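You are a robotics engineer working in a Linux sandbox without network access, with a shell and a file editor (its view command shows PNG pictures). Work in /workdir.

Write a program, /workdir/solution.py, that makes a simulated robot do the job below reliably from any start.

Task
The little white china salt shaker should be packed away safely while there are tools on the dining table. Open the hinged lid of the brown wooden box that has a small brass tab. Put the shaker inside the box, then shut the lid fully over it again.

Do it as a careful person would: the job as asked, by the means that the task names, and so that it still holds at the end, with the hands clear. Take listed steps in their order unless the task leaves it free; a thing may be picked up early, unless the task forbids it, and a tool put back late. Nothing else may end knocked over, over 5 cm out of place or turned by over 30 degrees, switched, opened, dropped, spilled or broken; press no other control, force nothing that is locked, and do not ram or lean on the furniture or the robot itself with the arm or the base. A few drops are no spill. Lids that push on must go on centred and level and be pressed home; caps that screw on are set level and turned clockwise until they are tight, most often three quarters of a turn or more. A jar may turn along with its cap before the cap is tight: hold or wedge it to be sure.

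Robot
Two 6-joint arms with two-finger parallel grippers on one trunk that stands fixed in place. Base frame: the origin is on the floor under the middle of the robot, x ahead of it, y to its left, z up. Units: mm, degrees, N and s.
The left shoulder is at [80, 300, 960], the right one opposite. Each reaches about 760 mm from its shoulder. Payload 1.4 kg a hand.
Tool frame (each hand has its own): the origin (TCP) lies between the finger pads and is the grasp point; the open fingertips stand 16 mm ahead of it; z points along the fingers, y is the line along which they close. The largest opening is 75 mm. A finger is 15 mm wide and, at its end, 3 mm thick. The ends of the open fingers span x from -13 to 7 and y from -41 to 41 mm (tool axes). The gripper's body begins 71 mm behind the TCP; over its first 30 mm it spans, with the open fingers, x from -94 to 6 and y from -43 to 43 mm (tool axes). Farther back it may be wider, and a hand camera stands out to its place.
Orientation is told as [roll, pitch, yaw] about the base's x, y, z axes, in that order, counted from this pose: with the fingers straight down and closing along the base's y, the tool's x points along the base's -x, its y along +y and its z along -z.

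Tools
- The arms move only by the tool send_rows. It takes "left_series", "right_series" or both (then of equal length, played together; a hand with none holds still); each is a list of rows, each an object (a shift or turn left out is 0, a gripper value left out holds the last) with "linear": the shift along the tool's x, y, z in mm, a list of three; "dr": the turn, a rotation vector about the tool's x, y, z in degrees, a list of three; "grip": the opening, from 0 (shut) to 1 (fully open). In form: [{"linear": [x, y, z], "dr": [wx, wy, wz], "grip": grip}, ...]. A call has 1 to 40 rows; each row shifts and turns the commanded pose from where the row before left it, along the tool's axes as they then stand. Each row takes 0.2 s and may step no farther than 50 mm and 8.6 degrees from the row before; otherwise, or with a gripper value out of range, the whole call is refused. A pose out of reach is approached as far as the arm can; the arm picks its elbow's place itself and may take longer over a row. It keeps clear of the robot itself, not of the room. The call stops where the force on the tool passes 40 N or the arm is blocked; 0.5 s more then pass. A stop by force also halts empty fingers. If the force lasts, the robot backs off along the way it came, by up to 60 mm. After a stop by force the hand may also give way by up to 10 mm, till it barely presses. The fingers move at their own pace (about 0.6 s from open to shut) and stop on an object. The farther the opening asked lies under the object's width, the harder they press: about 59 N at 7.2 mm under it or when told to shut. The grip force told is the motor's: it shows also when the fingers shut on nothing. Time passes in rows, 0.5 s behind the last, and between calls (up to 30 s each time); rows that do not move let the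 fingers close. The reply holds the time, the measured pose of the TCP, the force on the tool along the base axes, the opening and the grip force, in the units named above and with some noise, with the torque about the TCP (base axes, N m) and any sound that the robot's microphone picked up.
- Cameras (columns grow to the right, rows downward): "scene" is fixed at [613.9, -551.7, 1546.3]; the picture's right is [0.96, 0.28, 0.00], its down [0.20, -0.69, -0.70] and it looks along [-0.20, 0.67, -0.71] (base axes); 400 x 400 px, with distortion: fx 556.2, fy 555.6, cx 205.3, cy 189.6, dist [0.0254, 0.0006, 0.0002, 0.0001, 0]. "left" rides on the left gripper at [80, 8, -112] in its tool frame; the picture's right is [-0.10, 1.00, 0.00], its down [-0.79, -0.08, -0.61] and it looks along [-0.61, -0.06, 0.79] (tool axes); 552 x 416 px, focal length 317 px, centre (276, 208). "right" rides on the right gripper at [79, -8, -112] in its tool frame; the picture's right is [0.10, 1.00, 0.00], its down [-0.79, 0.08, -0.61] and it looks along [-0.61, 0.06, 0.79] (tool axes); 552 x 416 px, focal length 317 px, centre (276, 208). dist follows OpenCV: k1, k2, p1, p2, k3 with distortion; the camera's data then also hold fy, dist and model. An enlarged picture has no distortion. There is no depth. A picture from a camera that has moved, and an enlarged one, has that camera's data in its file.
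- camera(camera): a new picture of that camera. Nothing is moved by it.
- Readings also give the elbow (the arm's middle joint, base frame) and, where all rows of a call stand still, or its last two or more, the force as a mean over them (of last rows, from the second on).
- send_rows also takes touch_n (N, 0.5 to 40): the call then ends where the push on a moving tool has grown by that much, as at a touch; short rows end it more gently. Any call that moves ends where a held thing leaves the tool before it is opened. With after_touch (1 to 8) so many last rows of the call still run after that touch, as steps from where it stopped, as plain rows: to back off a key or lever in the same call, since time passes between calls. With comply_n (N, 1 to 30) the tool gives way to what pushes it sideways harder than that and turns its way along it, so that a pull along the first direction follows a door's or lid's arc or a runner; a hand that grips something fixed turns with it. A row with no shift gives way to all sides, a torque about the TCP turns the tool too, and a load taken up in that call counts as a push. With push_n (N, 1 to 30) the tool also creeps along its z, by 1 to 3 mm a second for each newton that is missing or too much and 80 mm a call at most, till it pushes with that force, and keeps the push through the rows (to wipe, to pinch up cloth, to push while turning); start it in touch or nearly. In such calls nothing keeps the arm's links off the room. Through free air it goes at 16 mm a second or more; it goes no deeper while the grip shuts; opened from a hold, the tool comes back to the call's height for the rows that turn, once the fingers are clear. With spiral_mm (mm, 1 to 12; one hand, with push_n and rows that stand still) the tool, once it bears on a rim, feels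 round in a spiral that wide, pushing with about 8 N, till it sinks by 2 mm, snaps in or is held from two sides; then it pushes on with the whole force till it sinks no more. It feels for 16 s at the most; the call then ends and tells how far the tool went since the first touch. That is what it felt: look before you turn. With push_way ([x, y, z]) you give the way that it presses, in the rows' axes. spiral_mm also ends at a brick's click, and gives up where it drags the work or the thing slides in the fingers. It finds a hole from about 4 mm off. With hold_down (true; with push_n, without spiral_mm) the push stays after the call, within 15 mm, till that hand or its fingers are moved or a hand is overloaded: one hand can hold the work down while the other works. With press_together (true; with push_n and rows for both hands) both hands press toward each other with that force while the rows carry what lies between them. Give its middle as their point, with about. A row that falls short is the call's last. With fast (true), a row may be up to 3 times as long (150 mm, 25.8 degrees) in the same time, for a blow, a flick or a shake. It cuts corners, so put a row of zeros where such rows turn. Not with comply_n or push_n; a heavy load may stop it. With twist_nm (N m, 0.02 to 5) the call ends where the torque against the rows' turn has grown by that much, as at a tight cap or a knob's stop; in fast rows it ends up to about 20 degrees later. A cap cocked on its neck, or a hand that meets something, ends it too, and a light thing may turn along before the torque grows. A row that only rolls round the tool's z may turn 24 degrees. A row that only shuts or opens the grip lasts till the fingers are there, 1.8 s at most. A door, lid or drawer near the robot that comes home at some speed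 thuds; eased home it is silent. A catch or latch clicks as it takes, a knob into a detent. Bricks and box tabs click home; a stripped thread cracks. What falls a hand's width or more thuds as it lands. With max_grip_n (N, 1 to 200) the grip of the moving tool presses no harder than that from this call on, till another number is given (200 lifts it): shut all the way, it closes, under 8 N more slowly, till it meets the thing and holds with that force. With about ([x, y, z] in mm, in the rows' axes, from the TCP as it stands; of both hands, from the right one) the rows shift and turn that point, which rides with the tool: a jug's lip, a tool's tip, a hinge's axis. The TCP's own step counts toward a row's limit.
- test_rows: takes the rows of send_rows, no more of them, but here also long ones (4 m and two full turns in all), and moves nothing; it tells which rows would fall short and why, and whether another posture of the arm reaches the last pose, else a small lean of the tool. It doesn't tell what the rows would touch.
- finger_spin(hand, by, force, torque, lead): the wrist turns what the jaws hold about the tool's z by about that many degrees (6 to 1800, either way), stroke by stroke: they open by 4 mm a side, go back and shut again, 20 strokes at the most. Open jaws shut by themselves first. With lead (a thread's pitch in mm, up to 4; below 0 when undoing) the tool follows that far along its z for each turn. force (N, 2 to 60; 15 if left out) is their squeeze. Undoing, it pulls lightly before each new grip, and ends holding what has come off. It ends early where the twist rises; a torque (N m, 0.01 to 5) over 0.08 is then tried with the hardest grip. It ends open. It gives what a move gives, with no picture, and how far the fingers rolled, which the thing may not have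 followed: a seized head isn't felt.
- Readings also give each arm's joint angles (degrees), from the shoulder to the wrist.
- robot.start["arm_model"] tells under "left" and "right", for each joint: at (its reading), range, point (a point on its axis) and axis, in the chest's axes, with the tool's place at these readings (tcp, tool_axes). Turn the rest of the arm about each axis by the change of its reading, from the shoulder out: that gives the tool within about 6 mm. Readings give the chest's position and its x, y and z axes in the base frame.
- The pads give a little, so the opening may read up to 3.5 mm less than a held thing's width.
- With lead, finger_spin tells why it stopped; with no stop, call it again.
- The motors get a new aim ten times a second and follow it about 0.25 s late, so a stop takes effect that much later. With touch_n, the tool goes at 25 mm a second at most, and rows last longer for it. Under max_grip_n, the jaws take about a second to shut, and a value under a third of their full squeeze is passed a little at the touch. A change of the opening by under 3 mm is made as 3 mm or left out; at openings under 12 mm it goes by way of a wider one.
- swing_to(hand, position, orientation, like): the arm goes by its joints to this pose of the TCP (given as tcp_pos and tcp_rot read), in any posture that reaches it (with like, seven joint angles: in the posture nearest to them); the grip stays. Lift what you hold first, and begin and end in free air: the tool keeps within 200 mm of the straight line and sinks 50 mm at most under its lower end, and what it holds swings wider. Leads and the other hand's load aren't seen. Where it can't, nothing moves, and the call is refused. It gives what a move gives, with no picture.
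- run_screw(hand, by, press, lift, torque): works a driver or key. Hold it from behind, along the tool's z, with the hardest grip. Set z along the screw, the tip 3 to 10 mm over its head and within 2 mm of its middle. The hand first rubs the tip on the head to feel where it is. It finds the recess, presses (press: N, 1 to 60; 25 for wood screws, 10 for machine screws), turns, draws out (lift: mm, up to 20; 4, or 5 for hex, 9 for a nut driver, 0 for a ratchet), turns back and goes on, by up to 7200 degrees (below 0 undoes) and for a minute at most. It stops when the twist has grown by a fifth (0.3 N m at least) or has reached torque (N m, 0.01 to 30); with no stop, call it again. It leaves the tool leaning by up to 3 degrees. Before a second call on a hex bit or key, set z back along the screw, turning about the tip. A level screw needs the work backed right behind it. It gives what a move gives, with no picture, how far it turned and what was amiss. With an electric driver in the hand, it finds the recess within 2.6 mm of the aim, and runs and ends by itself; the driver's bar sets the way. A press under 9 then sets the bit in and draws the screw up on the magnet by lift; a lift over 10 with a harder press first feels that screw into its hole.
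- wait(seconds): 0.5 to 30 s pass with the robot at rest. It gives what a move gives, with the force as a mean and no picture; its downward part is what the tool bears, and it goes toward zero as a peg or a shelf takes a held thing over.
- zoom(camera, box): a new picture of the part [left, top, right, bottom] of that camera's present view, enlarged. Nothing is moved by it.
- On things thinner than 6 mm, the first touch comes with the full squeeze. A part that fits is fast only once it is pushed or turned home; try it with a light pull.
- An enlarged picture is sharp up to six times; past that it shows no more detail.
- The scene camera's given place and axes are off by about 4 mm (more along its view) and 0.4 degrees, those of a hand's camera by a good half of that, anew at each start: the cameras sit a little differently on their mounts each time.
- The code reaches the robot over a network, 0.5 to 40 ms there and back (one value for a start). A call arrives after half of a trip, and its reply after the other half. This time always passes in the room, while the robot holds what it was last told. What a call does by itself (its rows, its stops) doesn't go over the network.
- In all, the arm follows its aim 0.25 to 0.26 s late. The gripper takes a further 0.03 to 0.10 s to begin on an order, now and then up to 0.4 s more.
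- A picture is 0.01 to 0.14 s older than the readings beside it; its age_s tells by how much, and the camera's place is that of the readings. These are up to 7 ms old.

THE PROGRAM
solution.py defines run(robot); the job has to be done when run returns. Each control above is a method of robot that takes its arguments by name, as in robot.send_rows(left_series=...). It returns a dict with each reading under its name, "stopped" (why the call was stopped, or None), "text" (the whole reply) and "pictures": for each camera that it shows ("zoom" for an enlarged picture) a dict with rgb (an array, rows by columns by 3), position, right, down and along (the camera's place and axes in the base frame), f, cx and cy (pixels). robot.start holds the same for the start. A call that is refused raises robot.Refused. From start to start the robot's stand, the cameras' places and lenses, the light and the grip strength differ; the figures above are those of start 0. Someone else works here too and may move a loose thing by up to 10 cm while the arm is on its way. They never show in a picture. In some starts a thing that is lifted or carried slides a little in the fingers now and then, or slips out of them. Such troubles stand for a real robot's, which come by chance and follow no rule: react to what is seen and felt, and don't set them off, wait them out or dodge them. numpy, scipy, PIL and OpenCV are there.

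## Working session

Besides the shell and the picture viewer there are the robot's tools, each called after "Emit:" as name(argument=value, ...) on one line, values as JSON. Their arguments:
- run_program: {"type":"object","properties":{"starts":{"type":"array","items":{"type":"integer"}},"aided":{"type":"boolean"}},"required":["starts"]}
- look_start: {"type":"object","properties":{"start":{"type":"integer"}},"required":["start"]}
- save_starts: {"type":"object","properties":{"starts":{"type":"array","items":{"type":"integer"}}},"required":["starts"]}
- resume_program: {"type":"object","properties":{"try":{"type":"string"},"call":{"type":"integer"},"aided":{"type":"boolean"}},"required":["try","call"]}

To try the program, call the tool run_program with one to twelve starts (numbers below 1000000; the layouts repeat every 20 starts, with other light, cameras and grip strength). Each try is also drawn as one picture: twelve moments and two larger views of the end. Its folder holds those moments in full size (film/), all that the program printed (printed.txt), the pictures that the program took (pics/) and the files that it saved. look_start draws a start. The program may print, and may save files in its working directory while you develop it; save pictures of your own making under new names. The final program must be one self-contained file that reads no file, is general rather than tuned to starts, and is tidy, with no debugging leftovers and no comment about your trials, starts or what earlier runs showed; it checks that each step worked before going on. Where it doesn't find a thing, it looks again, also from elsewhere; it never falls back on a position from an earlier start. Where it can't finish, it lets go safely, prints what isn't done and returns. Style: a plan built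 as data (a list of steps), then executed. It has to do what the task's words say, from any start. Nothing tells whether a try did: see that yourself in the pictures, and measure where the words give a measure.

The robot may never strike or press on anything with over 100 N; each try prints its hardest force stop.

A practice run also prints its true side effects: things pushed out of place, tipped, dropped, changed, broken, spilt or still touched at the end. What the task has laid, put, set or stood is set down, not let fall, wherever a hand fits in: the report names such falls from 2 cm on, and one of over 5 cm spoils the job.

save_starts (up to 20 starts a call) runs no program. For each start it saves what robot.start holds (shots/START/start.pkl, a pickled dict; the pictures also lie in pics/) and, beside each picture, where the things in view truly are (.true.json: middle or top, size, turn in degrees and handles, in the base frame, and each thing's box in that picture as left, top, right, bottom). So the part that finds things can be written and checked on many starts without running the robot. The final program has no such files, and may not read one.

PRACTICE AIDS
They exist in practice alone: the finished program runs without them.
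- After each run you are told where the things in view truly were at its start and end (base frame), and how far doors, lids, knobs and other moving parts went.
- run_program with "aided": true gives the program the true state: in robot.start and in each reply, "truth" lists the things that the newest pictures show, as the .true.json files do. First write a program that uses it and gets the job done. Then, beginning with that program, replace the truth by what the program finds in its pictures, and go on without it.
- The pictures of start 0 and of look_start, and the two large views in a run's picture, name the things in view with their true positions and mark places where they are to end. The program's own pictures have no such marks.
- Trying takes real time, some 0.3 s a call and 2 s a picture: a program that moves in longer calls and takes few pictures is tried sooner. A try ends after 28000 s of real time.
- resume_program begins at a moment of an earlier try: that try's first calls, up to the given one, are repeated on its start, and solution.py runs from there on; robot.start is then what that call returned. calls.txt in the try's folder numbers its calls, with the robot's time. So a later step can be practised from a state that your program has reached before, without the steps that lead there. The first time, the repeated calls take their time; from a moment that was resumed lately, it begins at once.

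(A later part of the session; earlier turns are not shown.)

```bash
cd /workdir && cat parts/40_belief.py parts/45_search.py parts/50_arm.py
```

```text
# ---------------------------------------------------------------- belief

JOINT_ERROR = np.array([1.2, 2.5, 2.5, 3.0, 2.0, 1.5])
TOOL_ERROR = np.array([2.5, 2.5, 2.5, 0.5, 0.5, 0.5])
SCENE_ERROR = np.array([5, 5, 7, 0.5, 0.5, 0.5])
PICTURE_ERROR = np.array([0.4, 0.4, 0.4, 0.1, 0.1, 0.1, 0.1])


class Belief:
    """One Gaussian over the errors of the arms and cameras and the places of the things."""

    SPREADS = {"left joints": JOINT_ERROR, "left tool": TOOL_ERROR, "right joints": JOINT_ERROR,
               "right tool": TOOL_ERROR, "scene": SCENE_ERROR,
               "table": [30], "box": [1, 1, 1], "lid": [1], "shaker": [1] * 6, "home": [0, 0, 0]}

    def __init__(self):
        ends = np.cumsum([len(spread) for spread in self.SPREADS.values()])
        self.at = {name: np.arange(end - len(self.SPREADS[name]), end) for name, end in zip(self.SPREADS, ends)}
        self.mean = np.zeros(ends[-1])
        self.mean[self.at["table"]] = TABLE_HEIGHT
        self.cover = np.diag(np.concatenate(list(self.SPREADS.values())) ** 2)
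        self.posture = np.eye(3)

    def __getitem__(self, name):
        return self.mean[self.at[name]]

    def __setitem__(self, name, values):
        self.mean[self.at[name]] = values

    def copy(self):
        other = Belief()
        other.adopt(self)
        return other

    def adopt(self, other):
        self.mean, self.cover, self.posture = other.mean.copy(), other.cover.copy(), other.posture

    def fade(self, name, kept, spread):
        """Keeps this share of what is known of a part and adds fresh doubt."""
        at = self.at[name]
        self.cover[at] *= kept
        self.cover[:, at] *= kept
        self.cover[at, at] += np.square(spread)

    def reset(self, name, values, spread):
        self[name] = values
        self.fade(name, 0, spread)

    def loosen(self, name, spread):
        self.fade(name, 1, spread)

    def note_home(self):
        """Remembers where the box first stood; that place goes on being refined along with the cameras."""
        if not self["home"].any():
            mix = np.eye(len(self.mean))
            mix[self.at["home"]] = mix[self.at["box"]]
            self.mean, self.cover = mix @ self.mean, mix @ self.cover @ mix.T

    @property
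    def table(self):
        return self["table"][0]

    @property
    def lid(self):
        return self["lid"][0]

    def box(self):
        x, y, yaw = self["box"]
        return pose(rot([0, 0, yaw]), [x, y, self.table])

    def shaker(self):
        values = self["shaker"]
        return pose(rot(values[3:]) @ self.posture, values[:3] + self.table * UP)

    def put_shaker(self, frame, spread):
        self.posture = frame[:3, :3]
        self.reset("shaker", [*(frame[:3, 3] - self.table * UP), 0, 0, 0], spread)

    def slopes(self, function):
        """How a function of the belief changes with each of its numbers."""
        here, other, columns = function(self), self.copy(), []
        for step in 0.01 * np.eye(len(self.mean)):
            other.mean = self.mean + step
            columns.append((function(other) - here) / 0.01)
        return np.array(columns).T

    def pin(self, name, camera):
        """Ties a thing's place on the table to its line of sight, however the camera and the table's height err."""
        sight = apply(inv(camera(self)), [*self[name][:2], self.table])

        def crossing(belief):
            frame = camera(belief)
            ray = frame[:3, :3] @ sight
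            return (frame[:3, 3] + ray * (belief.table - frame[2, 3]) / ray[2])[:2]

        mix = np.eye(len(self.mean))
        mix[self.at[name][:2]] += self.slopes(crossing)
        self.cover = mix @ self.cover @ mix.T

    def observe(self, view, thing, outline):
        """Returns the belief after fitting a thing's outline in a view, and the share of it that was found.

        thing gives its frame for a belief; outline takes that frame in the camera's frame and the lid's angle.
        """
        seen = inv(view.camera(self)) @ thing(self)

        def measure(belief):
            offset = inv(seen) @ inv(view.camera(belief)) @ thing(belief)
            return np.r_[difference(np.eye(4), offset), belief.lid]

        prior, slopes, after = measure(self), self.slopes(measure), self.copy()
        doubt = slopes @ self.cover @ slopes.T + np.diag(PICTURE_ERROR ** 2)
        found, left, share = fit_outline(view, lambda s: outline(seen @ nudge(s), s[6]), prior, doubt)
        gain = self.cover @ slopes.T @ np.linalg.inv(doubt)
        after.mean = self.mean + gain @ (found - prior)
        for _ in range(2):
            bend = measure(after) - prior - slopes @ (after.mean - self.mean)
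            after.mean = self.mean + gain @ (found - prior - bend)
        after.cover = self.cover - gain @ (doubt - left) @ gain.T
        after.cover = (after.cover + after.cover.T) / 2
        return after, share

    def fit_box(self, view):
        return self.observe(view, Belief.box, box_outline)

    def box_in_sight(self, view):
        """How much of the box's outline a view should show."""
        return box_outline(inv(view.camera(self)) @ self.box(), self.lid).drawn(view)[2].sum()

    def fit_shaker(self, view):
        box = inv(self.shaker()) @ self.box()
        return self.observe(view, Belief.shaker, lambda shaker, angle: shaker_outline(shaker, shaker @ box, angle))
# ---------------------------------------------------------------- searching

SEARCH_AREA = grid(np.arange(250, 1000, 4), np.arange(-550, 550, 4))
BOX_STRAY = 135.0
SHAKER_STRAY = 300.0


def shown_mean(view, camera, image, points, in_sight=True):
    """Mean of an image over the last axis of points (base frame), and the share of them that is in sight."""
    local = apply(inv(camera), points)
    pixels = view.pixels(local)
    seen = sample(view.free, pixels) * (local[..., 2] > 30) * in_sight
    return (sample(image, pixels) * seen).sum(-1) / (seen.sum(-1) + 1e-6), seen.mean(-1)


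def best_apart(places, scores, count, apart):
    """Indices of the best scores above 0 whose places lie apart."""
    scores, picks = scores.copy(), []
    while len(picks) < count and len(scores) and scores.max() > 0:
        picks.append(scores.argmax())
        scores[np.linalg.norm(places - places[picks[-1]], axis=1) < apart] = 0
    return picks


def box_candidates(view, belief, near):
    """Likely (x, y, yaw) of the box, near its last place if asked: brown all through, with tablecloth round its foot."""
    camera, places, yaws = view.camera(belief), SEARCH_AREA[(SEARCH_AREA % 12 < 4).all(1)], np.arange(-90, 90, 10)
    if near:
        places = places[np.linalg.norm(places - belief["box"][:2], axis=1) < BOX_STRAY]
        yaws = belief["box"][2] + np.arange(-40, 41, 8)
    places = np.c_[places, np.full(len(places), belief.table)]
    brown, seen = shown_mean(view, camera, view.wood, places[:, None] + grid([-25, 25], [-25, 25], [30, 70]))
    places = places[(brown > 0.6 - 0.3 * near) & (seen > 0.4)]
    if not len(places):
        return []
    inside = grid([-68, -25, 25, 68], [-43, 0, 43], [8, 50, 88])
    ring = np.vstack([grid([-88, 88], [-40, -13, 13, 40], [0]), grid([-65, -33, 0, 33, 65], [-63, 63], [0])])
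    sides = np.round(ring / [88, 63, 1] * 0.51)
    rows = []
    for yaw in yaws:
        turn = rot([0, 0, yaw]).T
        brown, seen = shown_mean(view, camera, view.wood, places[:, None] + inside @ turn)
        green = shown_mean(view, camera, view.cloth, places[:, None] + inside @ turn)[0]
        points = places[:, None] + ring @ turn
        facing = ((camera[:3, 3] - points) * (sides @ turn)).sum(2) > 0
        cloth, shown = shown_mean(view, camera, view.cloth, points[:, :, None])
        around = (cloth * shown * facing).sum(1) / ((shown * facing).sum(1) + 1)
        rows.append(np.c_[places[:, :2], np.full(len(places), yaw), brown - 2 * green + around + 0.3 * seen])
    rows = np.vstack(rows)
    return rows[best_apart(rows[:, :3] * [1, 1, 1.5], rows[:, 3] - (0.3 if near else 1.2), 3, 45), :3]


def resting_places(belief, near, lying):
    """Middles of the shaker's body, standing or lying on the table, near a place if one is given."""
    places = np.c_[SEARCH_AREA, np.full(len(SEARCH_AREA), belief.table)]
    if near is not None:
        places = places[np.linalg.norm((places - near)[:, :2], axis=1) < SHAKER_STRAY]
    beside_box = (np.abs(apply(inv(belief.box()), places)[:, :2]) > BODY[1, :2] + 14).any(1)
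    return places[beside_box] + UP * (SHAKER_RADIUS if lying else SHAKER_MIDDLE)


def shaker_candidates(view, belief, near, lying):
    """Likely frames of the shaker: a pale band of its size that is not pale all round."""
    camera, to_box = view.camera(belief), inv(belief.box())

    def mean_of(image, points):
        hidden = behind_box(apply(to_box, camera[:3, 3]), apply(to_box, points).reshape(-1, 3), belief.lid)
        return shown_mean(view, camera, image, points, ~hidden.reshape(points.shape[:-1]))

    middles = resting_places(belief, near, lying)
    spread = grid([0], [0], [0, 15] if lying else [-12, 3, 18])
    middles = middles[shown_mean(view, camera, view.pale, middles[:, None] + spread)[0] > 0.3]
    if not len(middles):
        return []
    postures = [rot([0, 0, turn]) @ rot([0, 90, 0]) for turn in range(0, 360, 20)] if lying else [np.eye(3)]
    sight, scores = unit(camera[:3, 3] - middles), []
    for axis in np.array(postures)[:, :, 2]:
        across = unit(np.cross(axis, sight)) * np.where(sight @ axis < 0, -1, 1)[:, None]
        axes = np.stack([np.cross(across, axis), across, 0 * across + axis], 1)

        def pale_at(*spans):
            return mean_of(view.pale, middles[:, None] + (grid(*spans) - SHAKER_MIDDLE * UP) @ axes)

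        body, seen = pale_at([0], [-13, 0, 13], [6, 16, 26, 36, 46])
        beside = sum(pale_at([0], [side], [5, 18, 32, 45])[0] for side in (-25, 25))
        below = pale_at([22], [-10, 0, 10], [-6])[0]
        above = pale_at([0], [-20, 20], [66, 74])[0] + pale_at([-10], [-10, 10], [84, 94])[0]
        scores.append(body - 0.5 * beside - 0.3 * (below + above) + 0.3 * seen - 0.4)
    scores = np.array(scores)
    return [pose(postures[scores[:, k].argmax()], middles[k]) @ pose(place=-SHAKER_MIDDLE * UP)
            for k in best_apart(middles, scores.max(0), 3, 25)]


class Cloth:
    """Where bare tablecloth has been seen: 1 there, 0 where only something else was seen, in between where nothing was."""

    UNSEEN = 0.45

    def __init__(self):
        self.bare = np.full(len(SEARCH_AREA), self.UNSEEN)

    def note(self, view, belief):
        points = np.c_[SEARCH_AREA, np.full(len(SEARCH_AREA), belief.table)]
        cloth, seen = shown_mean(view, view.camera(belief), view.cloth, points[:, None])
        self.bare = np.where(seen > 0.5, (cloth > 0.5) | (self.bare == 1), self.bare)

    def is_bare_along(self, places):
        """Whether the shaker's foot finds nothing in its way from the first of these places through the others."""
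        track = np.vstack([np.linspace(a, b, 25) for a, b in itertools.pairwise(np.array(places)[:, :2])])
        track = track[np.linalg.norm(track - track[0], axis=1) > 2 * SHAKER_RADIUS]
        return all(self.bare[np.linalg.norm(SEARCH_AREA - place, axis=1) < 17].mean() > 0.52 for place in track)


def white_in_box(view, belief):
    """Whether a white patch shows through the mouth of the open box, which is brown inside."""
    camera, box = view.camera(belief), belief.box()
    mouth = grid(np.arange(-64, 65, 2), np.arange(-40, 41, 2), [HOLLOW[1, 2]])
    red, green, _ = cv2.split(view.log)
    white = ramp(green, 4.95, 5.2) * ramp(np.abs(red - green), 0.2, 0.1)
    in_sight = ~behind_box(apply(inv(box), camera[:3, 3]), mouth, belief.lid)
    share, seen = shown_mean(view, camera, white, apply(box, mouth), in_sight)
    return share * seen > 0.01
# ---------------------------------------------------------------- arms

FULL_OPENING = 75.0
FULL_SQUEEZE = 200.0
FRICTION_LAG = np.array([0.22, 0.8, 0.42, 0.33, 0.22, 0.22])  # degrees by which a moving joint trails its aim
MISS_WEIGHT = np.array([1, 1, 1, 0.8, 0.8, 0.8])
SETTLING_ROWS = 4


class Arm:
    """Moves one hand by its believed true pose and takes pictures with its camera."""

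    def __init__(self, robot, side, belief):
        self.robot, self.side, self.belief = robot, side, belief
        self.chain = Chain(robot.start, side)
        self.angles, self.lag = self.chain.home, np.zeros(6)
        self.take(robot.start)
        self.mount = self.told_mount = inv(self.tool()) @ told_camera(robot.start["pictures"][side])
        self.parking = shifted(self.tool(), [-20, 40 if side == "right" else -40, 100])

    def take(self, reply):
        """Takes over the readings of a reply."""
        def reading(name):
            return np.array(reply[f"{self.side}_{name}"], float)

        axes = Rotation.from_euler("xyz", reading("tcp_rot"), degrees=True).as_matrix() @ FINGERS_DOWN
        before = self.chain.forward(self.angles)
        read = pose(axes, reading("tcp_pos"))
        self.angles = self.chain.solve(read, reading("joint angles")[Chain.JOINTS], free=True)[0]
        self.opening, self.squeeze = float(reading("gripper_width")), float(reading("gripper_force"))
        kept = np.exp(-np.linalg.norm(difference(before, read) * [1, 1, 1, 3, 3, 3]) / 400)
        self.belief[f"{self.side} tool"] *= kept
        self.belief.fade(f"{self.side} tool", kept, TOOL_ERROR * np.sqrt(1 - kept ** 2))

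    def tool(self, belief=None):
        """Where the tool truly is."""
        belief = belief or self.belief
        return self.chain.forward(self.angles + belief[f"{self.side} joints"]) @ nudge(belief[f"{self.side} tool"])

    def camera(self, belief=None):
        return self.tool(belief) @ self.mount

    def angles_for(self, goal, near=None):
        """The joint readings that put the tool truly at this pose, and by how much they miss it."""
        return self.chain.solve(goal @ inv(nudge(self.belief[f"{self.side} tool"])),
                                self.angles if near is None else near, self.belief[f"{self.side} joints"])

    def waypoints(self, goals, pace):
        """Joint readings, one for each row, on straight lines through these true poses."""
        start, path = self.tool(), [self.angles]
        for goal in goals:
            count = steps_between(start, goal, pace)
            for share in np.arange(1, count + 1) / count:
                path.append(self.angles_for(between(start, goal, share), path[-1])[0])
            start = goal
        return path[1:]

    def correction(self, goal):
        """Joint changes toward a nearby pose; joints that would have to turn back against their friction are spared."""
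        jacobian = self.chain.motion(self.angles + self.belief[f"{self.side} joints"])[1] * MISS_WEIGHT[:, None]
        miss, options = difference(self.tool(), goal) * MISS_WEIGHT, []
        for used in grid(*[[0, 1]] * 6):
            part = jacobian * used
            step = np.linalg.solve(part.T @ part + 0.3 * np.eye(6), part.T @ miss)
            backlash = used * (np.sign(step) * FRICTION_LAG - self.lag)
            options.append((np.sum((part @ step - miss) ** 2) + np.sum((0.15 * jacobian * backlash) ** 2), step))
        return min(options, key=lambda option: option[0])[1]

    def follow(self, path, opening=None):
        """Passes through joint readings, leading each joint by its lag, and settles. False if the arm was stopped."""
        start, lag = self.angles, self.lag
        aims, rows = [start + lag], []
        for angles, step in zip(path, np.diff([start, *path], axis=0)):
            lag = lag + ramp(np.abs(step), 0.01, 0.05) * (np.sign(step) * FRICTION_LAG - lag)
            aims.append(angles + lag)
        for a, b in itertools.pairwise(map(self.chain.forward, aims)):
            count = steps_between(a, b, 45)
            for k in range(count):
                step = difference(np.eye(4), inv(between(a, b, k / count)) @ between(a, b, (k + 1) / count))
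                rows.append({"linear": step[:3].tolist(), "dr": step[3:].tolist()})
        if opening is not None:
            rows[0]["grip"] = opening / FULL_OPENING
        rows += [{"linear": [0, 0, 0]}] * SETTLING_ROWS
        for first in range(0, len(rows), 40):
            reply = self.robot.send_rows(**{f"{self.side}_series": rows[first:first + 40]})
            if reply["stopped"]:
                break
        self.take(reply)
        stuck = np.abs(self.angles - start) < 0.1
        self.lag = np.where(stuck, np.clip(aims[-1] - self.angles, -FRICTION_LAG, FRICTION_LAG), lag)
        if reply["stopped"]:
            self.lag = np.zeros(6)
        return not reply["stopped"]

    def miss(self, goal):
        return np.linalg.norm(difference(self.tool(), goal) * MISS_WEIGHT)

    def move(self, *goals, pace=30, within=None, opening=None):
        """Goes through these poses and, if asked, corrects until the last is met within so many mm."""
        free = self.follow(self.waypoints(goals, pace), opening)
        for _ in range(4 if within else 0):
            if free and self.miss(goals[-1]) > within:
                free = self.follow([self.angles + self.correction(goals[-1])])
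        return free

    def grip(self, opening, force=FULL_SQUEEZE):
        rows = [{"grip": opening / FULL_OPENING}]
        self.take(self.robot.send_rows(**{f"{self.side}_series": rows}, max_grip_n=force))

    def rest(self, seconds):
        self.take(self.robot.wait(seconds=seconds))

    def look(self):
        """A picture from the hand's camera, with the hand itself ruled out."""
        view = View(self.robot.camera(camera=self.side)["pictures"][self.side], self.camera)
        for part in hand_parts(self.opening):
            view.hide(apply(inv(self.mount), part))
        return view

    def calibrate(self):
        """Finds the camera's place on the hand from the fingertips in its picture."""
        view = self.look()
        view.free[3:-3, 3:-3] = 1
        view.cloth[:] = 0
        doubt = np.diag([3, 3, 3, 0.3, 0.3, 0.3]) ** 2
        fix, _, share = fit_outline(
            view, lambda s: finger_outline(inv(self.told_mount @ nudge(s)), self.opening), np.zeros(6), doubt)
        if share > 0.6:
            self.mount = self.told_mount @ nudge(fix)
        return share > 0.6
```

```bash
cd /workdir && cat parts/60_planning.py parts/80_plan.py
```

```text
# ---------------------------------------------------------------- planning

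REACH_MARGIN = np.array([3, 3, 11, 2, 3, 3])
CLUTTER = np.array([[-2000, -2000, -1000], [2000, 2000, 40]])  # where other things may lie, in the box's frame
LID_WIDE = 93.0
LID_SHUT = 1.5
TAB_GAP = 4.5
SHAKER_APPROACH = 60.0
SHAKER_RELEASE = 36.0
SHAKER_LIFT = 45.0
SHAKER_HOVER = 13.0
CROSSING_HEIGHT = 102.0


def block_distance(points, blocks):
    """Least signed distance from any of the points to any of the blocks."""
    blocks = np.array(blocks)
    beyond = np.maximum(blocks[:, :1] - points, points - blocks[:, 1:])
    return (np.linalg.norm(np.maximum(beyond, 0), axis=2) + np.minimum(beyond.max(2), 0)).min()


def box_distance(points, angle):
    """Least distance to the box and its lid, for points in the box's frame."""
    return min(block_distance(points, WALLS), block_distance(apply(inv(lid_frame(angle)), points), [LID, TAB]))


def spare_reach(arm, goal, near=None):
    """Degrees by which the joints stay inside their safe range at this pose; below 0 it is out of reach."""
    angles, miss = arm.angles_for(goal, near)
    spare = np.minimum(angles - arm.chain.limits[:, 0], arm.chain.limits[:, 1] - angles) - REACH_MARGIN
    return spare.min() - miss


def find_route(arm, goal, vias, cloud, room, others=()):
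    """The shortest way through some of the via poses that keeps a cloud on the hand clear of the box and of others."""
    start, to_box = arm.tool(), inv(arm.belief.box())

    def clearance(frame):
        gaps = [block_distance(apply(inv(other) @ frame, cloud), [block]) for other, block in others]
        return np.array([box_distance(apply(to_box @ frame, cloud), arm.belief.lid), *gaps])

    ends = [(frame, clearance(frame) - 2) for frame in (start, goal)]

    def is_free(frame):
        needs = [gaps + 0.15 * np.linalg.norm(frame[:3, 3] - end[:3, 3]) for end, gaps in ends]
        return (clearance(frame) >= np.minimum(room, np.minimum(*needs))).all()

    def leg_works(a, b):
        count = steps_between(a, b, 12)
        shares = list(np.arange(1, count + 1) / count)
        return (all(is_free(between(a, b, share)) for share in shares[count // 2::-3] + shares)
                and all(spare_reach(arm, between(a, b, share)) > -7 for share in shares[::-4]))

    nodes = [start, goal, *filter(is_free, vias)]
    places = np.array([node[:3, 3] for node in nodes])
    apart = np.linalg.norm(places[:, None] - places, axis=2) + 1
    queue, unreached = [(0, 0, [0])], set(range(len(nodes)))
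    while queue and queue[0][0] < 2 * apart[0, 1] + 250:
        _, length, route = heapq.heappop(queue)
        here = route[-1]
        if here in unreached and (here == 0 or leg_works(nodes[route[-2]], nodes[here])):
            if here == 1:
                return [nodes[k] for k in route[1:]]
            unreached.remove(here)
            for k in unreached:
                heapq.heappush(queue, (length + apart[here, k] + apart[k, 1], length + apart[here, k], route + [k]))
    return None


def air_vias(start, goal):
    """Poses behind and above the straight way between two."""
    return [shifted(between(start, goal, share), [-back, 0, up])
            for share, back, up in grid(np.linspace(0, 1, 6), [0, 25, 50, 75, 110, 160], [0, 45, 100, 160])]


def corner_vias(belief, goal):
    """Poses at a goal's height and attitude that lie closely round the box's corners."""
    height, gaps = (inv(belief.box()) @ goal)[2, 3], [0, 10, 21, 28, 33, 45, 65]
    places = [[x * (BODY[1, 0] + beside), y * (BODY[1, 1] + before), height]
              for x, y, beside, before in grid([-1, 1], [-1, 1], gaps, gaps) if min(beside, before) < 40]
    return [pose(goal[:3, :3], place) for place in apply(belief.box(), places)]


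def tab_pose(belief, angle, headings, out=0.0, back=0.0):
    """The tool with the tab between its fingertips, or so far out from the lid and back along the fingers."""
    heading = np.interp(angle, [0, LID_OPEN], headings)
    corner = apply(pose(aimed(heading, 90, 90)), [7, 0, 15])
    place = [-3, LID[0, 1] - TAB_GAP - corner[1] - out, TAB[:, 2].mean()]
    return belief.box() @ lid_frame(angle) @ pose(aimed(heading, 88, 90), place) @ pose(place=[0, 0, -back])


def tab_clear_pose(belief, angle, headings, share=1.0):
    """The tool just off the tab: beside it while the lid is low, behind it while the lid is high."""
    out, back = (np.interp(angle, [20, 70], ends) for ends in ([26, 6], [0, 50]))
    return tab_pose(belief, angle, headings, share * out, share * back)


def choose_tab_headings(arm):
    """How the fingers slant to the lid's front when it is shut and when it is open."""
    def merit(angle, heading):
        poses = tab_pose(arm.belief, angle, [heading] * 2), tab_clear_pose(arm.belief, angle, [heading] * 2)
        return min(6, *(spare_reach(arm, goal) for goal in poses)) - 0.2 * abs(heading - 20)

    return [max(range(5, 41, 3), key=lambda heading: merit(angle, heading)) for angle in (0, LID_OPEN)]


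def seat_height(tilt):
    """How high over the shaker's foot the TCP is when fingers of this tilt hold the cap right above the shoulder."""
    return 82.0 - 0.21 * tilt


def cap_pose(shaker, heading, tilt):
    """The tool with a standing shaker's cap between its fingers; in closing they ride up the shoulder to their seat."""
    return pose(aimed(heading, tilt), shaker[:3, 3] + rot([0, 0, heading]) @ [-2.5, 0, seat_height(tilt) - 1.5])


def choose_set_down(arm, held):
    """Where to stand the shaker in the box: its frame in the box's frame, and a merit for the room round the hand.

    Only where the hand can't get down far enough, the frame lies a little over the box's floor.
    """
    cloud = np.vstack([apply(inv(held), hand_cloud(SHAKER_RELEASE)), SHAKER_HULL[SHAKER_HULL[:, 2] > 30]])
    pointing, lid = inv(held)[:3, 2], arm.belief.lid if arm.belief.lid > LID_WIDE else LID_OPEN
    level = rot([0, 0, -np.degrees(np.arctan2(pointing[1], pointing[0]))])
    for gap, spare, bonus in ((0, 6, 110), (0, 0, 100), (7, 0, 0)):
        spots = [pose(rot([0, 0, heading]) @ level, [x, y, HOLLOW[0, 2] + gap])
                 for heading, x, y in grid(np.arange(-10, 41, 5), np.arange(-30, 46, 10), np.arange(-8, 17, 4))]
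        rooms = np.array([box_distance(apply(spot, cloud), lid) for spot in spots])
        for k in np.argsort(-rooms)[:(rooms > 2).sum()]:
            goal = arm.belief.box() @ spots[k] @ inv(held)
            if min(spare_reach(arm, goal), spare_reach(arm, shifted(goal, CROSSING_HEIGHT * UP))) > spare:
                return spots[k], 2 * rooms[k] + bonus
    return None, 0.0


def choose_heading(arm, shaker, tilt):
    """The merit (0 if there is none) of the best heading for fingers of this tilt on a standing shaker, and that heading."""
    belief, cloud, best = arm.belief, hand_cloud(SHAKER_APPROACH), (0, None)
    for heading in range(-60, 61, 5):
        goal = cap_pose(shaker, heading, tilt)
        room = min(box_distance(apply(inv(belief.box()) @ goal @ pose(place=[0, 0, -back]), cloud), belief.lid)
                   for back in (0, 30, 60))
        if room > 4:
            spare = min(spare_reach(arm, goal), spare_reach(arm, shifted(goal, SHAKER_LIFT * UP)) + 2)
            merit = (spare > 0) * (20 + min(room, 20) + min(spare, 12))
            best = max(best, (merit, heading), key=lambda option: option[0])
    return best


def choose_grasp(arm, merit_later):
    """Heading and tilt for taking the cap, given the merit of each tilt for setting the shaker down afterwards."""
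    best = (0, None)
    for tilt in range(45, 71, 5):
        merit, heading = choose_heading(arm, arm.belief.shaker(), tilt)
        later = merit and merit_later(tilt)
        if later:
            best = max(best, (merit + later + 0.4 * (90 - tilt), (heading, tilt)), key=lambda option: option[0])
    return best[1]
# ---------------------------------------------------------------- the plan

Step = collections.namedtuple("Step", "name hand needed action check")

PLAN = [
    Step("see where the box has got to", None, lambda job: job.box == "moved",
         Job.trace_box, None),
    Step("stand the shaker aside", None, lambda job: job.shaker == "held" and job.box != "placed",
         Job.stand_aside, None),
    Step("find the box", "right", lambda job: job.box == "lost",
         Job.find_box, None),
    Step("look at the box from close by", "right", lambda job: job.box == "sighted",
         Job.survey, None),
    Step("find the shaker", "right", lambda job: job.shaker == "lost",
         Job.find_shaker, None),
    Step("slide the box back to its place", "right", lambda job: job.shaker != "held" and job.box_has_strayed(),
         Job.slide_box, Job.box_is_home),
    Step("open the lid", "right", lambda job: job.shaker in ("standing", "lying") and job.belief.lid <= LID_WIDE,
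         Job.open_lid, Job.lid_is_open),
    Step("bring the shaker within reach", "left", Job.shaker_has_strayed,
         Job.bring_shaker, Job.shaker_is_standing),
    Step("pick up the shaker", "right", lambda job: job.shaker in ("standing", "lying"),
         Job.pick_shaker, Job.shaker_is_held),
    Step("carry the shaker to the box's front", "right", lambda job: job.shaker == "held",
         Job.carry_shaker, Job.shaker_is_held),
    Step("stand the shaker in the box", "right", lambda job: job.shaker == "held",
         Job.put_shaker, Job.shaker_is_inside),
    Step("shut the lid", "right", lambda job: job.belief.lid >= LID_SHUT,
         Job.shut_lid, Job.lid_is_shut),
    Step("withdraw the hand", "right", lambda job: True,
         Job.withdraw, None),
]
TRIES = 6


def run(robot):
    """Goes through the plan, doing the steps that are still needed, and begins it anew after a trouble."""
    job, failures = Job(robot), collections.Counter()
    while True:
        try:
            for at, step in enumerate(PLAN):
                if step.needed(job):
                    job.use(step.hand or job.arm.side)
                    step.action(job)
                    expect(step.check is None or step.check(job), "its check failed")
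            print("Done: the shaker is in the box and the lid is shut.")
            return
        except (Trouble, robot.Refused) as trouble:
            print(f"{step.name}: {trouble}")
            failures[at] += 1
            if failures[at] == TRIES:
                break
    with contextlib.suppress(Trouble, robot.Refused):
        job.let_go()
    print("Not done:", ", ".join(step.name for step in PLAN[at:]))
```

```bash
cd /workdir && sed -n 1,270p parts/70_job.py
```

```text
# ---------------------------------------------------------------- the job

TAB_OPENING = 30.0
TAB_CAGE = 12.0
LID_ANGLES = [0, 20, 40, 60, 80, 98]
LID_CORNER = pose(place=[25, 0, -55])  # from the tab, in the tool's frame
PLAIN_SIGHT = 105
GENTLE_SQUEEZE = 8.0
HOVER_PACE = 10.0
PASSING_HEADING = 5.0
BOX_FRONT = np.array([-5, -100, 0])
CAP = pose(place=[0, 0, 68])
CAP_WIDTHS = 28.3, 31.5
STANDING_DOUBT = [6, 6, 0.3, 0.2, 0.2, 0.1]
LYING_DOUBT = [6, 6, 1, 1.5, 1.5, 12]

# Where a hand looks from: (heading, tilt, roll) and place, in the base frame for the room, else in the box's frame.
ROOM_LOOKOUTS = [((25, 20, 0), [400, -170, 1040]), ((0, 25, 0), [400, -230, 1060]), ((45, 25, 0), [420, -60, 1060])]
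SHUT_LOOKOUTS = [((25, 75, 90), [-170, -30, 200]), ((22, 82, 90), [-105, -70, 160])]
OPEN_LOOKOUTS = [((22, 38, 0), [-120, -40, 165]), ((35, 45, 0), [-150, 50, 160]), ((5, 35, 0), [-140, -60, 190])]
INSIDE_LOOKOUTS = [((25, 35, 90), [-60, -10, 200]), ((25, 30, 90), [-20, -15, 215])]
LEFT_LOOKOUTS = [((-35, 35, 0), [-160, 220, 210]), ((-25, 35, 0), [-150, 170, 190])]


class Trouble(Exception):
    """A step didn't go as it should."""


def expect(condition, trouble):
    if not condition:
        raise Trouble(trouble)


class Job:
    def __init__(self, robot):
        self.robot, self.belief, self.cloth = robot, Belief(), Cloth()
        self.arms = {side: Arm(robot, side, self.belief) for side in ("left", "right")}
        self.arm = None
        self.box = "lost"  # or "sighted" from afar, "placed" by a hand's camera, "moved" from there
        self.shaker = "lost"  # or "standing", "lying", "held", "inside"
        self.held = None  # the held shaker's frame in the tool's frame
        self.stands = []  # the places on the table where the shaker was seen standing

    # ---- seeing

    def scene(self, point=None, size=240.0):
        """A picture from the scene camera, enlarged round a point if one is given."""
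        view = View(self.robot.camera(camera="scene")["pictures"]["scene"])
        if point is None:
            return view
        local = apply(inv(view.camera(self.belief)), point)
        half = size / 2 * view.f / local[2]
        middle = np.clip(view.pixels(local), half, np.array(view.free.shape[::-1]) - half)
        box = [int(value) for value in (*(middle - half), *(middle + half))]
        return View(self.robot.zoom(camera="scene", box=box)["pictures"]["zoom"])

    def adopt_best(self, fits, enough):
        """Adopts the best of these (belief, share of the outline found) if that share is enough."""
        fits = [fit for fit in fits if fit[1] > enough]
        if fits:
            self.belief.adopt(max(fits, key=lambda fit: fit[1])[0])
        return bool(fits)

    def see_box(self, view):
        """Refines the box and its lid where they are expected."""
        wider = self.belief.copy()
        wider.loosen("box", [5, 5, 3])
        wider.loosen("lid", [6])
        return (self.adopt_best([self.belief.fit_box(view)], 0.6) or self.adopt_best([wider.fit_box(view)], 0.73))

    def see_lid(self, view):
        """Looks for the lid at any angle on the box where it is expected."""
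        guesses = [self.belief.copy() for _ in LID_ANGLES]
        for guess, angle in zip(guesses, LID_ANGLES):
            guess.reset("lid", angle, [7 if angle else 1])
        return self.adopt_best([guess.fit_box(view) for guess in guesses], 0.7)

    def search_box(self, view, least_in_sight=0):
        """Looks for the box all over the view, however its lid stands."""
        near = self.box != "lost"
        for x, y, yaw in [self.belief["box"]] * (self.box == "sighted") + list(box_candidates(view, self.belief, near)):
            fits = []
            for turn, angle in grid([0], LID_ANGLES) if near else grid([0, 180], LID_ANGLES[::5]):
                guess = self.belief.copy()
                guess.reset("box", [x, y, yaw + turn], [9, 9, 6])
                guess.reset("lid", angle, [7 if angle else 0.5])
                guess.pin("box", view.camera)
                fits.append(guess.fit_box(view))
            if self.adopt_best([fit for fit in fits if fit[0].box_in_sight(view) > least_in_sight], 0.72):
                return True
        return False

    def see_shaker(self, view):
        """Refines the shaker where it is expected."""
        return self.adopt_best([self.belief.fit_shaker(view)], 0.6)

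    def search_shaker(self, view, enlarge=False):
        """Looks for the shaker anywhere in the view, standing or lying, and notes where it is."""
        near, fits = self.belief.shaker()[:3, 3] if self.stands else None, []
        for lying in (False, True):
            for frame in shaker_candidates(view, self.belief, near, lying):
                guess = self.belief.copy()
                guess.put_shaker(frame, LYING_DOUBT if lying else STANDING_DOUBT)
                guess.pin("shaker", view.camera)
                fits.append(guess.fit_shaker(self.scene(apply(frame, 38 * UP)) if enlarge else view))
                if fits[-1][1] > 0.75:
                    break
            if any(share > 0.75 for _, share in fits):
                break
        if not self.adopt_best(fits, 0.65):
            return False
        self.shaker = "standing" if self.belief.shaker()[2, 2] > 0.9 else "lying"
        if self.shaker == "standing":
            self.stands.append(self.belief["shaker"][:2])
        return True

    def see_held(self, view):
        """Refines how the shaker hangs in the fingers, and rules it out of the view."""
        to_camera, box = inv(self.arm.mount), inv(self.arm.camera()) @ self.belief.box()

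        def held(fix):
            return self.held @ CAP @ nudge(fix) @ inv(CAP)

        fix, _, share = fit_outline(view, lambda fix: shaker_outline(to_camera @ held(fix), box, self.belief.lid),
                                    np.zeros(6), np.diag([2, 0.7, 3, 1, 5, 0.1]) ** 2)
        if share > 0.6:
            self.held = held(fix)
        view.hide(apply(to_camera @ self.held, SHAKER_HULL))

    def feel_held(self):
        """Makes sure that the shaker is still between the fingers."""
        arm = self.arm
        for _ in range(4):
            if arm.opening > 20 and arm.squeeze < GENTLE_SQUEEZE / 2:
                arm.rest(1.0)
        if arm.opening < 23:
            below = apply(arm.tool(), [0, 0, 0]) * [1, 1, 0] + self.belief.table * UP
            self.belief.put_shaker(pose(place=below), STANDING_DOUBT)
            self.shaker = "lost"
            arm.move(shifted(arm.tool(), max(10, self.belief.table + 150 - arm.tool()[2, 3]) * UP), pace=15)
            arm.grip(SHAKER_APPROACH)
            raise Trouble("the shaker slipped out of the fingers")

    def look(self):
        """A picture from the hand, by which what it holds is refined."""
        view = self.arm.look()
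        if self.shaker == "held":
            self.see_held(view)
        return view

    def glance(self):
        """A picture from the hand, by which the box is refined too; where it should show plainly, it has to."""
        view = self.look()
        fit = self.belief.fit_box(view)
        if self.adopt_best([fit], 0.62):
            self.cloth.note(view, self.belief)
        elif fit[1] < 0.55 and self.box == "placed" and self.belief.box_in_sight(view) > PLAIN_SIGHT:
            self.watch_box(view)
        return view

    def watch_box(self, view=None):
        """Refines the box by a picture from the hand, and makes sure that it and its lid are where they should be."""
        if not (self.see_box(view or self.look()) or self.see_box(self.scene())):
            self.box = "moved"
            raise Trouble("the box or its lid isn't where it should be")

    # ---- moving

    def go(self, *goals, **how):
        free = self.arm.move(*goals, **how)
        if self.shaker == "held":
            self.feel_held()
        expect(free, "the hand was stopped on its way")

    def moving_points(self, opening=None):
        """Points on the hand and on what it holds, in the tool's frame."""
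        cloud = hand_cloud(max(opening or 0, self.arm.opening))
        return np.vstack([cloud, apply(self.held, SHAKER_HULL)]) if self.shaker == "held" else cloud

    def travel(self, goal, opening=None, room=22, **how):
        """Goes through the air to a pose, round the box and the shaker."""
        others = [(self.belief.box(), CLUTTER)]
        if self.stands and self.shaker != "held":
            others.append((self.belief.shaker(), [SHAKER_HULL.min(0), SHAKER_HULL.max(0)]))
        search = self.arm, goal, air_vias(self.arm.tool(), goal), self.moving_points(opening)
        route = find_route(*search, room, others) or find_route(*search, room / 3, others)
        if not route:
            self.go(shifted(self.arm.tool(), 35 * UP), pace=8)
            raise Trouble("no free way for the hand")
        self.go(*route, opening=opening, **how)

    def lookouts(self, places, opening=None):
        """Goes to each of these places round the box in turn, or as near as the arm reaches, and yields there."""
        for turn, place in places:
            goals = [shifted(self.belief.box() @ pose(aimed(*turn), place), [-back, 0, 0]) for back in (0, 20, 50, 90)]
            goal = next((goal for goal in goals if spare_reach(self.arm, goal) > 0), None)
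            if goal is not None:
                self.travel(goal, opening)
                yield

    def use(self, side):
        """Parks the other hand; raises this one and finds its camera's place, if that is still to do."""
        if self.arm is self.arms[side]:
            return
        if self.arm:
            self.withdraw()
        arm = self.arm = self.arms[side]
        if arm.mount is arm.told_mount:
            self.go(arm.parking, opening=TAB_OPENING)
            for opening in (45, 20):
                if not arm.calibrate():
                    arm.grip(opening)
                else:
                    break

    def withdraw(self):
        self.travel(self.arm.parking)

    # ---- finding

    def find_box(self):
        def views():
            yield self.scene()
            for turn, place in ROOM_LOOKOUTS:
                self.go(pose(aimed(*turn), place))
                yield self.look()
                yield self.scene()

        expect(any(self.search_box(view) for view in views()), "the box isn't in sight")
        self.box = "sighted"
        self.belief.note_home()
        if self.shaker == "lost":
            self.search_shaker(self.scene(), enlarge=True)

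    def trace_box(self):
        """Looks for the box from where the hand is, so that the hand can find its way round it."""
        if not self.search_box(self.look(), PLAIN_SIGHT):
            self.search_box(self.scene())
        self.box = "sighted"

    def survey(self):
        """Looks at the whole box from the hand and finds it and its lid's angle afresh."""
        for _ in self.lookouts(SHUT_LOOKOUTS[:1] * int(self.belief.lid < 45) + OPEN_LOOKOUTS):
            view = self.look()
            if not (self.box == "placed" and self.see_lid(view)):
                if not self.search_box(view, PLAIN_SIGHT):
                    continue
                self.box = "placed"
                self.see_box(self.scene())
            self.cloth.note(view, self.belief)
            return
        self.box = "lost"
        raise Trouble("the box isn't where it was")

    def shaker_is_inside(self):
        if any(white_in_box(self.glance(), self.belief) for _ in self.lookouts(INSIDE_LOOKOUTS)):
            self.shaker = "inside"
        return self.shaker == "inside"

    def find_shaker(self):
        if self.belief.lid > 60 and self.shaker_is_inside() or self.search_shaker(self.scene(), enlarge=True):
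            return
        expect(any(self.search_shaker(self.glance()) or self.search_shaker(self.scene(), enlarge=True)
                   for _ in self.lookouts(OPEN_LOOKOUTS, FULL_OPENING)), "the shaker isn't in sight")

    # ---- the lid

    def take_tab(self, offset=np.eye(4)):
        """Closes the fingers loosely round the tab, or at an offset from it; returns how they slant to the lid."""
        arm, belief = self.arm, self.belief
```

```bash
cd /workdir && sed -n 271,503p parts/70_job.py
```

```text
        for _ in self.lookouts(SHUT_LOOKOUTS[1:] * int(belief.lid < 45), TAB_OPENING):
            self.watch_box()
        headings = choose_tab_headings(arm)
        self.travel(tab_clear_pose(belief, belief.lid, headings) @ offset, TAB_OPENING, within=3)
        for share in (0.5, 0):
            self.watch_box()
            self.go(tab_clear_pose(belief, belief.lid, headings, share) @ offset, pace=6, within=2)
        self.watch_box()
        self.go(tab_pose(belief, belief.lid, headings) @ offset, pace=4, within=2)
        arm.grip(TAB_CAGE)
        return headings

    def swing_lid(self, stops):
        """Leads the lid by its tab through these angles, following it with the camera, and lets go of it."""
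        arm, belief = self.arm, self.belief
        headings = self.take_tab()
        angle, way = belief.lid, np.sign(stops[-1] - belief.lid)
        try:
            for stop in [stop for stop in stops if way * (stop - angle) > 3]:
                arc = [tab_pose(belief, step, headings) for step in np.linspace(angle, stop, 4)[1:]]
                self.go(*arc, **({"pace": 1.2} if stop < 0 else {"pace": 12, "within": 4}))
                angle = np.clip(stop, 0, LID_OPEN)
                belief.reset("lid", angle, [2])
                belief.loosen("box", [0.7, 0.7, 0.5])
                self.watch_box()
        except Trouble:
            self.box = "moved"
            raise
        finally:
            arm.grip(TAB_OPENING)
            arm.move(tab_pose(belief, angle, headings), tab_clear_pose(belief, angle, headings), pace=8)
            belief.loosen("lid", [2])

    def open_lid(self):
        self.swing_lid([7, 20, 35, 50, 65, 80, 92, LID_OPEN + 1])

    def shut_lid(self):
        self.swing_lid([90, 77, 62, 47, 32, 18, 8, -3])

    def lid_is_open(self):
        self.survey()
        return self.belief.lid > LID_WIDE

    def lid_is_shut(self):
        self.survey()
        return self.belief.lid < LID_SHUT

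    # ---- a box that was pushed away

    def box_has_strayed(self):
        shift = self.belief["box"] - self.belief["home"]
        return np.linalg.norm(shift[:2]) > 25 or abs(shift[2]) > 15

    def slide_box(self):
        """Slides the box back to where it first stood, by its tab or, if the lid stands up, by the lid's near corner."""
        arm, belief = self.arm, self.belief
        offset = LID_CORNER if belief.lid > 45 else np.eye(4)
        headings = self.take_tab(offset)
        arm.grip(0)
        hold = inv(belief.box()) @ arm.tool()
        belief["box"] = belief["home"]
        belief.loosen("box", [5, 5, 4])
        try:
            self.go(belief.box() @ hold, pace=4)
        except Trouble:
            self.box = "moved"
            raise
        finally:
            arm.grip(TAB_OPENING)
            arm.move(arm.tool() @ inv(tab_pose(belief, belief.lid, headings) @ offset)
                     @ tab_clear_pose(belief, belief.lid, headings) @ offset, pace=8)

    def box_is_home(self):
        self.survey()
        return not self.box_has_strayed()

    # ---- the shaker

    def grasp_for_box(self):
        arm = self.arms["right"]
        return choose_grasp(arm, lambda tilt: choose_set_down(arm, inv(cap_pose(np.eye(4), 0, tilt)))[1])

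    def shaker_has_strayed(self):
        """Whether the shaker has been moved to where the right hand can't take it."""
        return (self.shaker == "standing" and np.linalg.norm(self.belief["shaker"][:2] - self.stands[0]) > 20
                and not self.grasp_for_box())

    def close_in(self, grasp):
        """Brings the open fingers round the standing shaker's cap, looking at it on the way."""
        belief, planned = self.belief, self.belief["shaker"][:2]

        def short_of_cap(back):
            return cap_pose(belief.shaker(), *grasp) @ pose(place=[0, 0, -back])

        self.travel(short_of_cap(105), SHAKER_APPROACH)
        for back in (65, 35, 12, 0, 0):
            view, retreat = self.glance(), short_of_cap(max(back, 70))
            belief.loosen("shaker", [1.5, 1.5, 0, 0, 0, 0])
            if not (back < 65 and self.see_shaker(view) or self.search_shaker(view) or self.see_shaker(view)):
                self.shaker = "lost"
            if (self.shaker != "standing" or np.linalg.norm(belief["shaker"][:2] - planned) > 20
                    or spare_reach(self.arm, short_of_cap(0)) < -2):
                self.go(retreat, pace=15)
                raise Trouble("the shaker isn't where it was")
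            self.go(short_of_cap(back), pace=10 if back else 4, within=3 if back else 1.8)

    def held_attitude(self):
        """The heading and tilt of the fingers in the held shaker's frame."""
        x, y, z = inv(self.held)[:3, 2]
        return np.degrees([np.arctan2(y, x), np.arccos(-z)])

    def cap_is_gripped(self):
        """Whether the pads lie on the cap's side, not on its upper rim or on the shoulder below it."""
        seated = inv(self.held)[2, 3] < seat_height(self.held_attitude()[1]) + 3
        return seated and CAP_WIDTHS[0] < self.arm.opening < CAP_WIDTHS[1]

    def check_hold(self):
        """Stands the shaker down to take it anew if it has slid in the fingers."""
        self.glance()
        if not self.cap_is_gripped():
            self.stand_aside()
            raise Trouble("the shaker slid in the fingers")

    def lift_shaker(self, grasp):
        """Takes the standing shaker gently by its cap and lifts it just off the table."""
        arm, belief = self.arm, self.belief
        expect(grasp, "the shaker is out of reach")
        self.close_in(grasp)
        arm.grip(0, GENTLE_SQUEEZE)
        self.stands.append(belief["shaker"][:2])
        self.held = inv(arm.tool()) @ pose(rot([0, 0, grasp[0]]), belief.shaker()[:3, 3])
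        self.shaker = "held"
        self.feel_held()
        self.glance()
        if not self.cap_is_gripped():
            self.shaker = "standing"
            arm.grip(SHAKER_APPROACH)
            self.go(arm.tool() @ pose(place=[0, 0, -50]), pace=10)
            raise Trouble("the fingers didn't meet the cap squarely")
        self.go(shifted(arm.tool(), SHAKER_HOVER * UP), pace=4, within=3)
        self.check_hold()

    def over(self, spot, height):
        """The tool with the held shaker so high over a spot."""
        return shifted(spot @ inv(self.held), height * UP)

    def hover_to(self, spot):
        """Carries the shaker close over the table to a spot, where the way is bare; tells whether it did."""
        arm, goal = self.arm, self.over(spot, SHAKER_HOVER)
        route = spare_reach(arm, goal) > 0 and find_route(arm, goal, corner_vias(self.belief, goal), self.moving_points(), 6)
        if not (route and self.cloth.is_bare_along([(tool @ self.held)[:3, 3] for tool in [arm.tool(), *route]])):
            return False
        self.go(*route, pace=HOVER_PACE, within=3)
        self.stands.append(spot[:2, 3])
        return True

    def lift_over(self, spot, height):
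        """Lifts the shaker, as straight up as the arm's reach allows, to a height over a spot and carries it there."""
        rise = max(self.over(spot, height)[2, 3] - self.arm.tool()[2, 3], 1)
        lifts = [shifted(self.arm.tool(), [-back, 0, rise]) for back in (0, 15, 30)]
        self.travel(max(lifts, key=lambda lift: min(spare_reach(self.arm, lift), 3)), room=6, pace=8)
        self.glance()
        self.travel(self.over(spot, height), room=12, pace=12, within=3)

    def set_down(self, spot, heights, look):
        """Lowers the shaker through these heights onto a spot (its frame for a belief) and lets go."""
        arm, belief = self.arm, self.belief
        for height in heights:
            look()
            self.go(self.over(spot(belief), height), pace=8, within=2.2)
        look()
        self.go(self.over(spot(belief), -2), pace=3)
        arm.grip(SHAKER_RELEASE)
        belief.put_shaker(spot(belief), STANDING_DOUBT)
        self.shaker = "lost"
        self.go(shifted(arm.tool(), 50 * UP), pace=8)

    def stand_on_table(self, place):
        askew, tilt = self.held_attitude()
        heading = choose_heading(self.arm, pose(place=[*place, self.belief.table]), tilt)[1]
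        expect(heading is not None, "no room to stand the shaker on the table")

        def spot(belief):
            return pose(rot([0, 0, heading - askew]), [*place, belief.table])

        if not self.hover_to(spot(self.belief)):
            self.lift_over(spot(self.belief), SHAKER_LIFT)
        self.set_down(spot, [8], self.glance)

    def stand_aside(self):
        """Stands the shaker on the latest of its former places that the box has left free."""
        frames = [pose(place=[*place, self.belief.table]) for place in self.stands]
        free = [frame for frame in frames if box_distance(apply(inv(self.belief.box()) @ frame, SHAKER_HULL), 0) > 4]
        expect(free, "no room to stand the shaker on the table")
        self.stand_on_table(free[-1][:2, 3])

    def bring_shaker(self):
        """Stands the shaker back where it was first seen."""
        for _ in self.lookouts(LEFT_LOOKOUTS, SHAKER_APPROACH):
            self.glance()
        place = pose(place=[*self.stands[0], self.belief.table])
        self.lift_shaker(choose_grasp(self.arm, lambda tilt: choose_heading(self.arm, place, tilt)[0]))
        self.stand_on_table(self.stands[0])

    def shaker_is_standing(self):
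        any(self.search_shaker(self.glance()) for _ in self.lookouts(LEFT_LOOKOUTS[::-1]))
        return self.shaker == "standing"

    def pick_shaker(self):
        expect(self.shaker == "standing", "the shaker lies on its side")
        self.lift_shaker(self.grasp_for_box())

    def shaker_is_held(self):
        return self.shaker == "held" and self.arm.squeeze > GENTLE_SQUEEZE / 2

    def carry_shaker(self):
        """Takes the shaker round the open lid at a height from which a slip does it no harm."""
        if self.hover_to(self.belief.box() @ pose(rot([0, 0, PASSING_HEADING - self.held_attitude()[0]]), BOX_FRONT)):
            self.check_hold()

    def put_shaker(self):
        spot, _ = choose_set_down(self.arm, self.held)
        if spot is None:
            self.stand_aside()
            raise Trouble("the shaker hung askew in the fingers")
        self.lift_over(self.belief.box() @ spot, CROSSING_HEIGHT)
        self.set_down(lambda belief: belief.box() @ spot, (60, 25, 8), self.watch_box)

    def let_go(self):
        """Stands down what is held and parks the hand."""
        if self.shaker == "held":
            self.stand_aside()
        self.withdraw()
```

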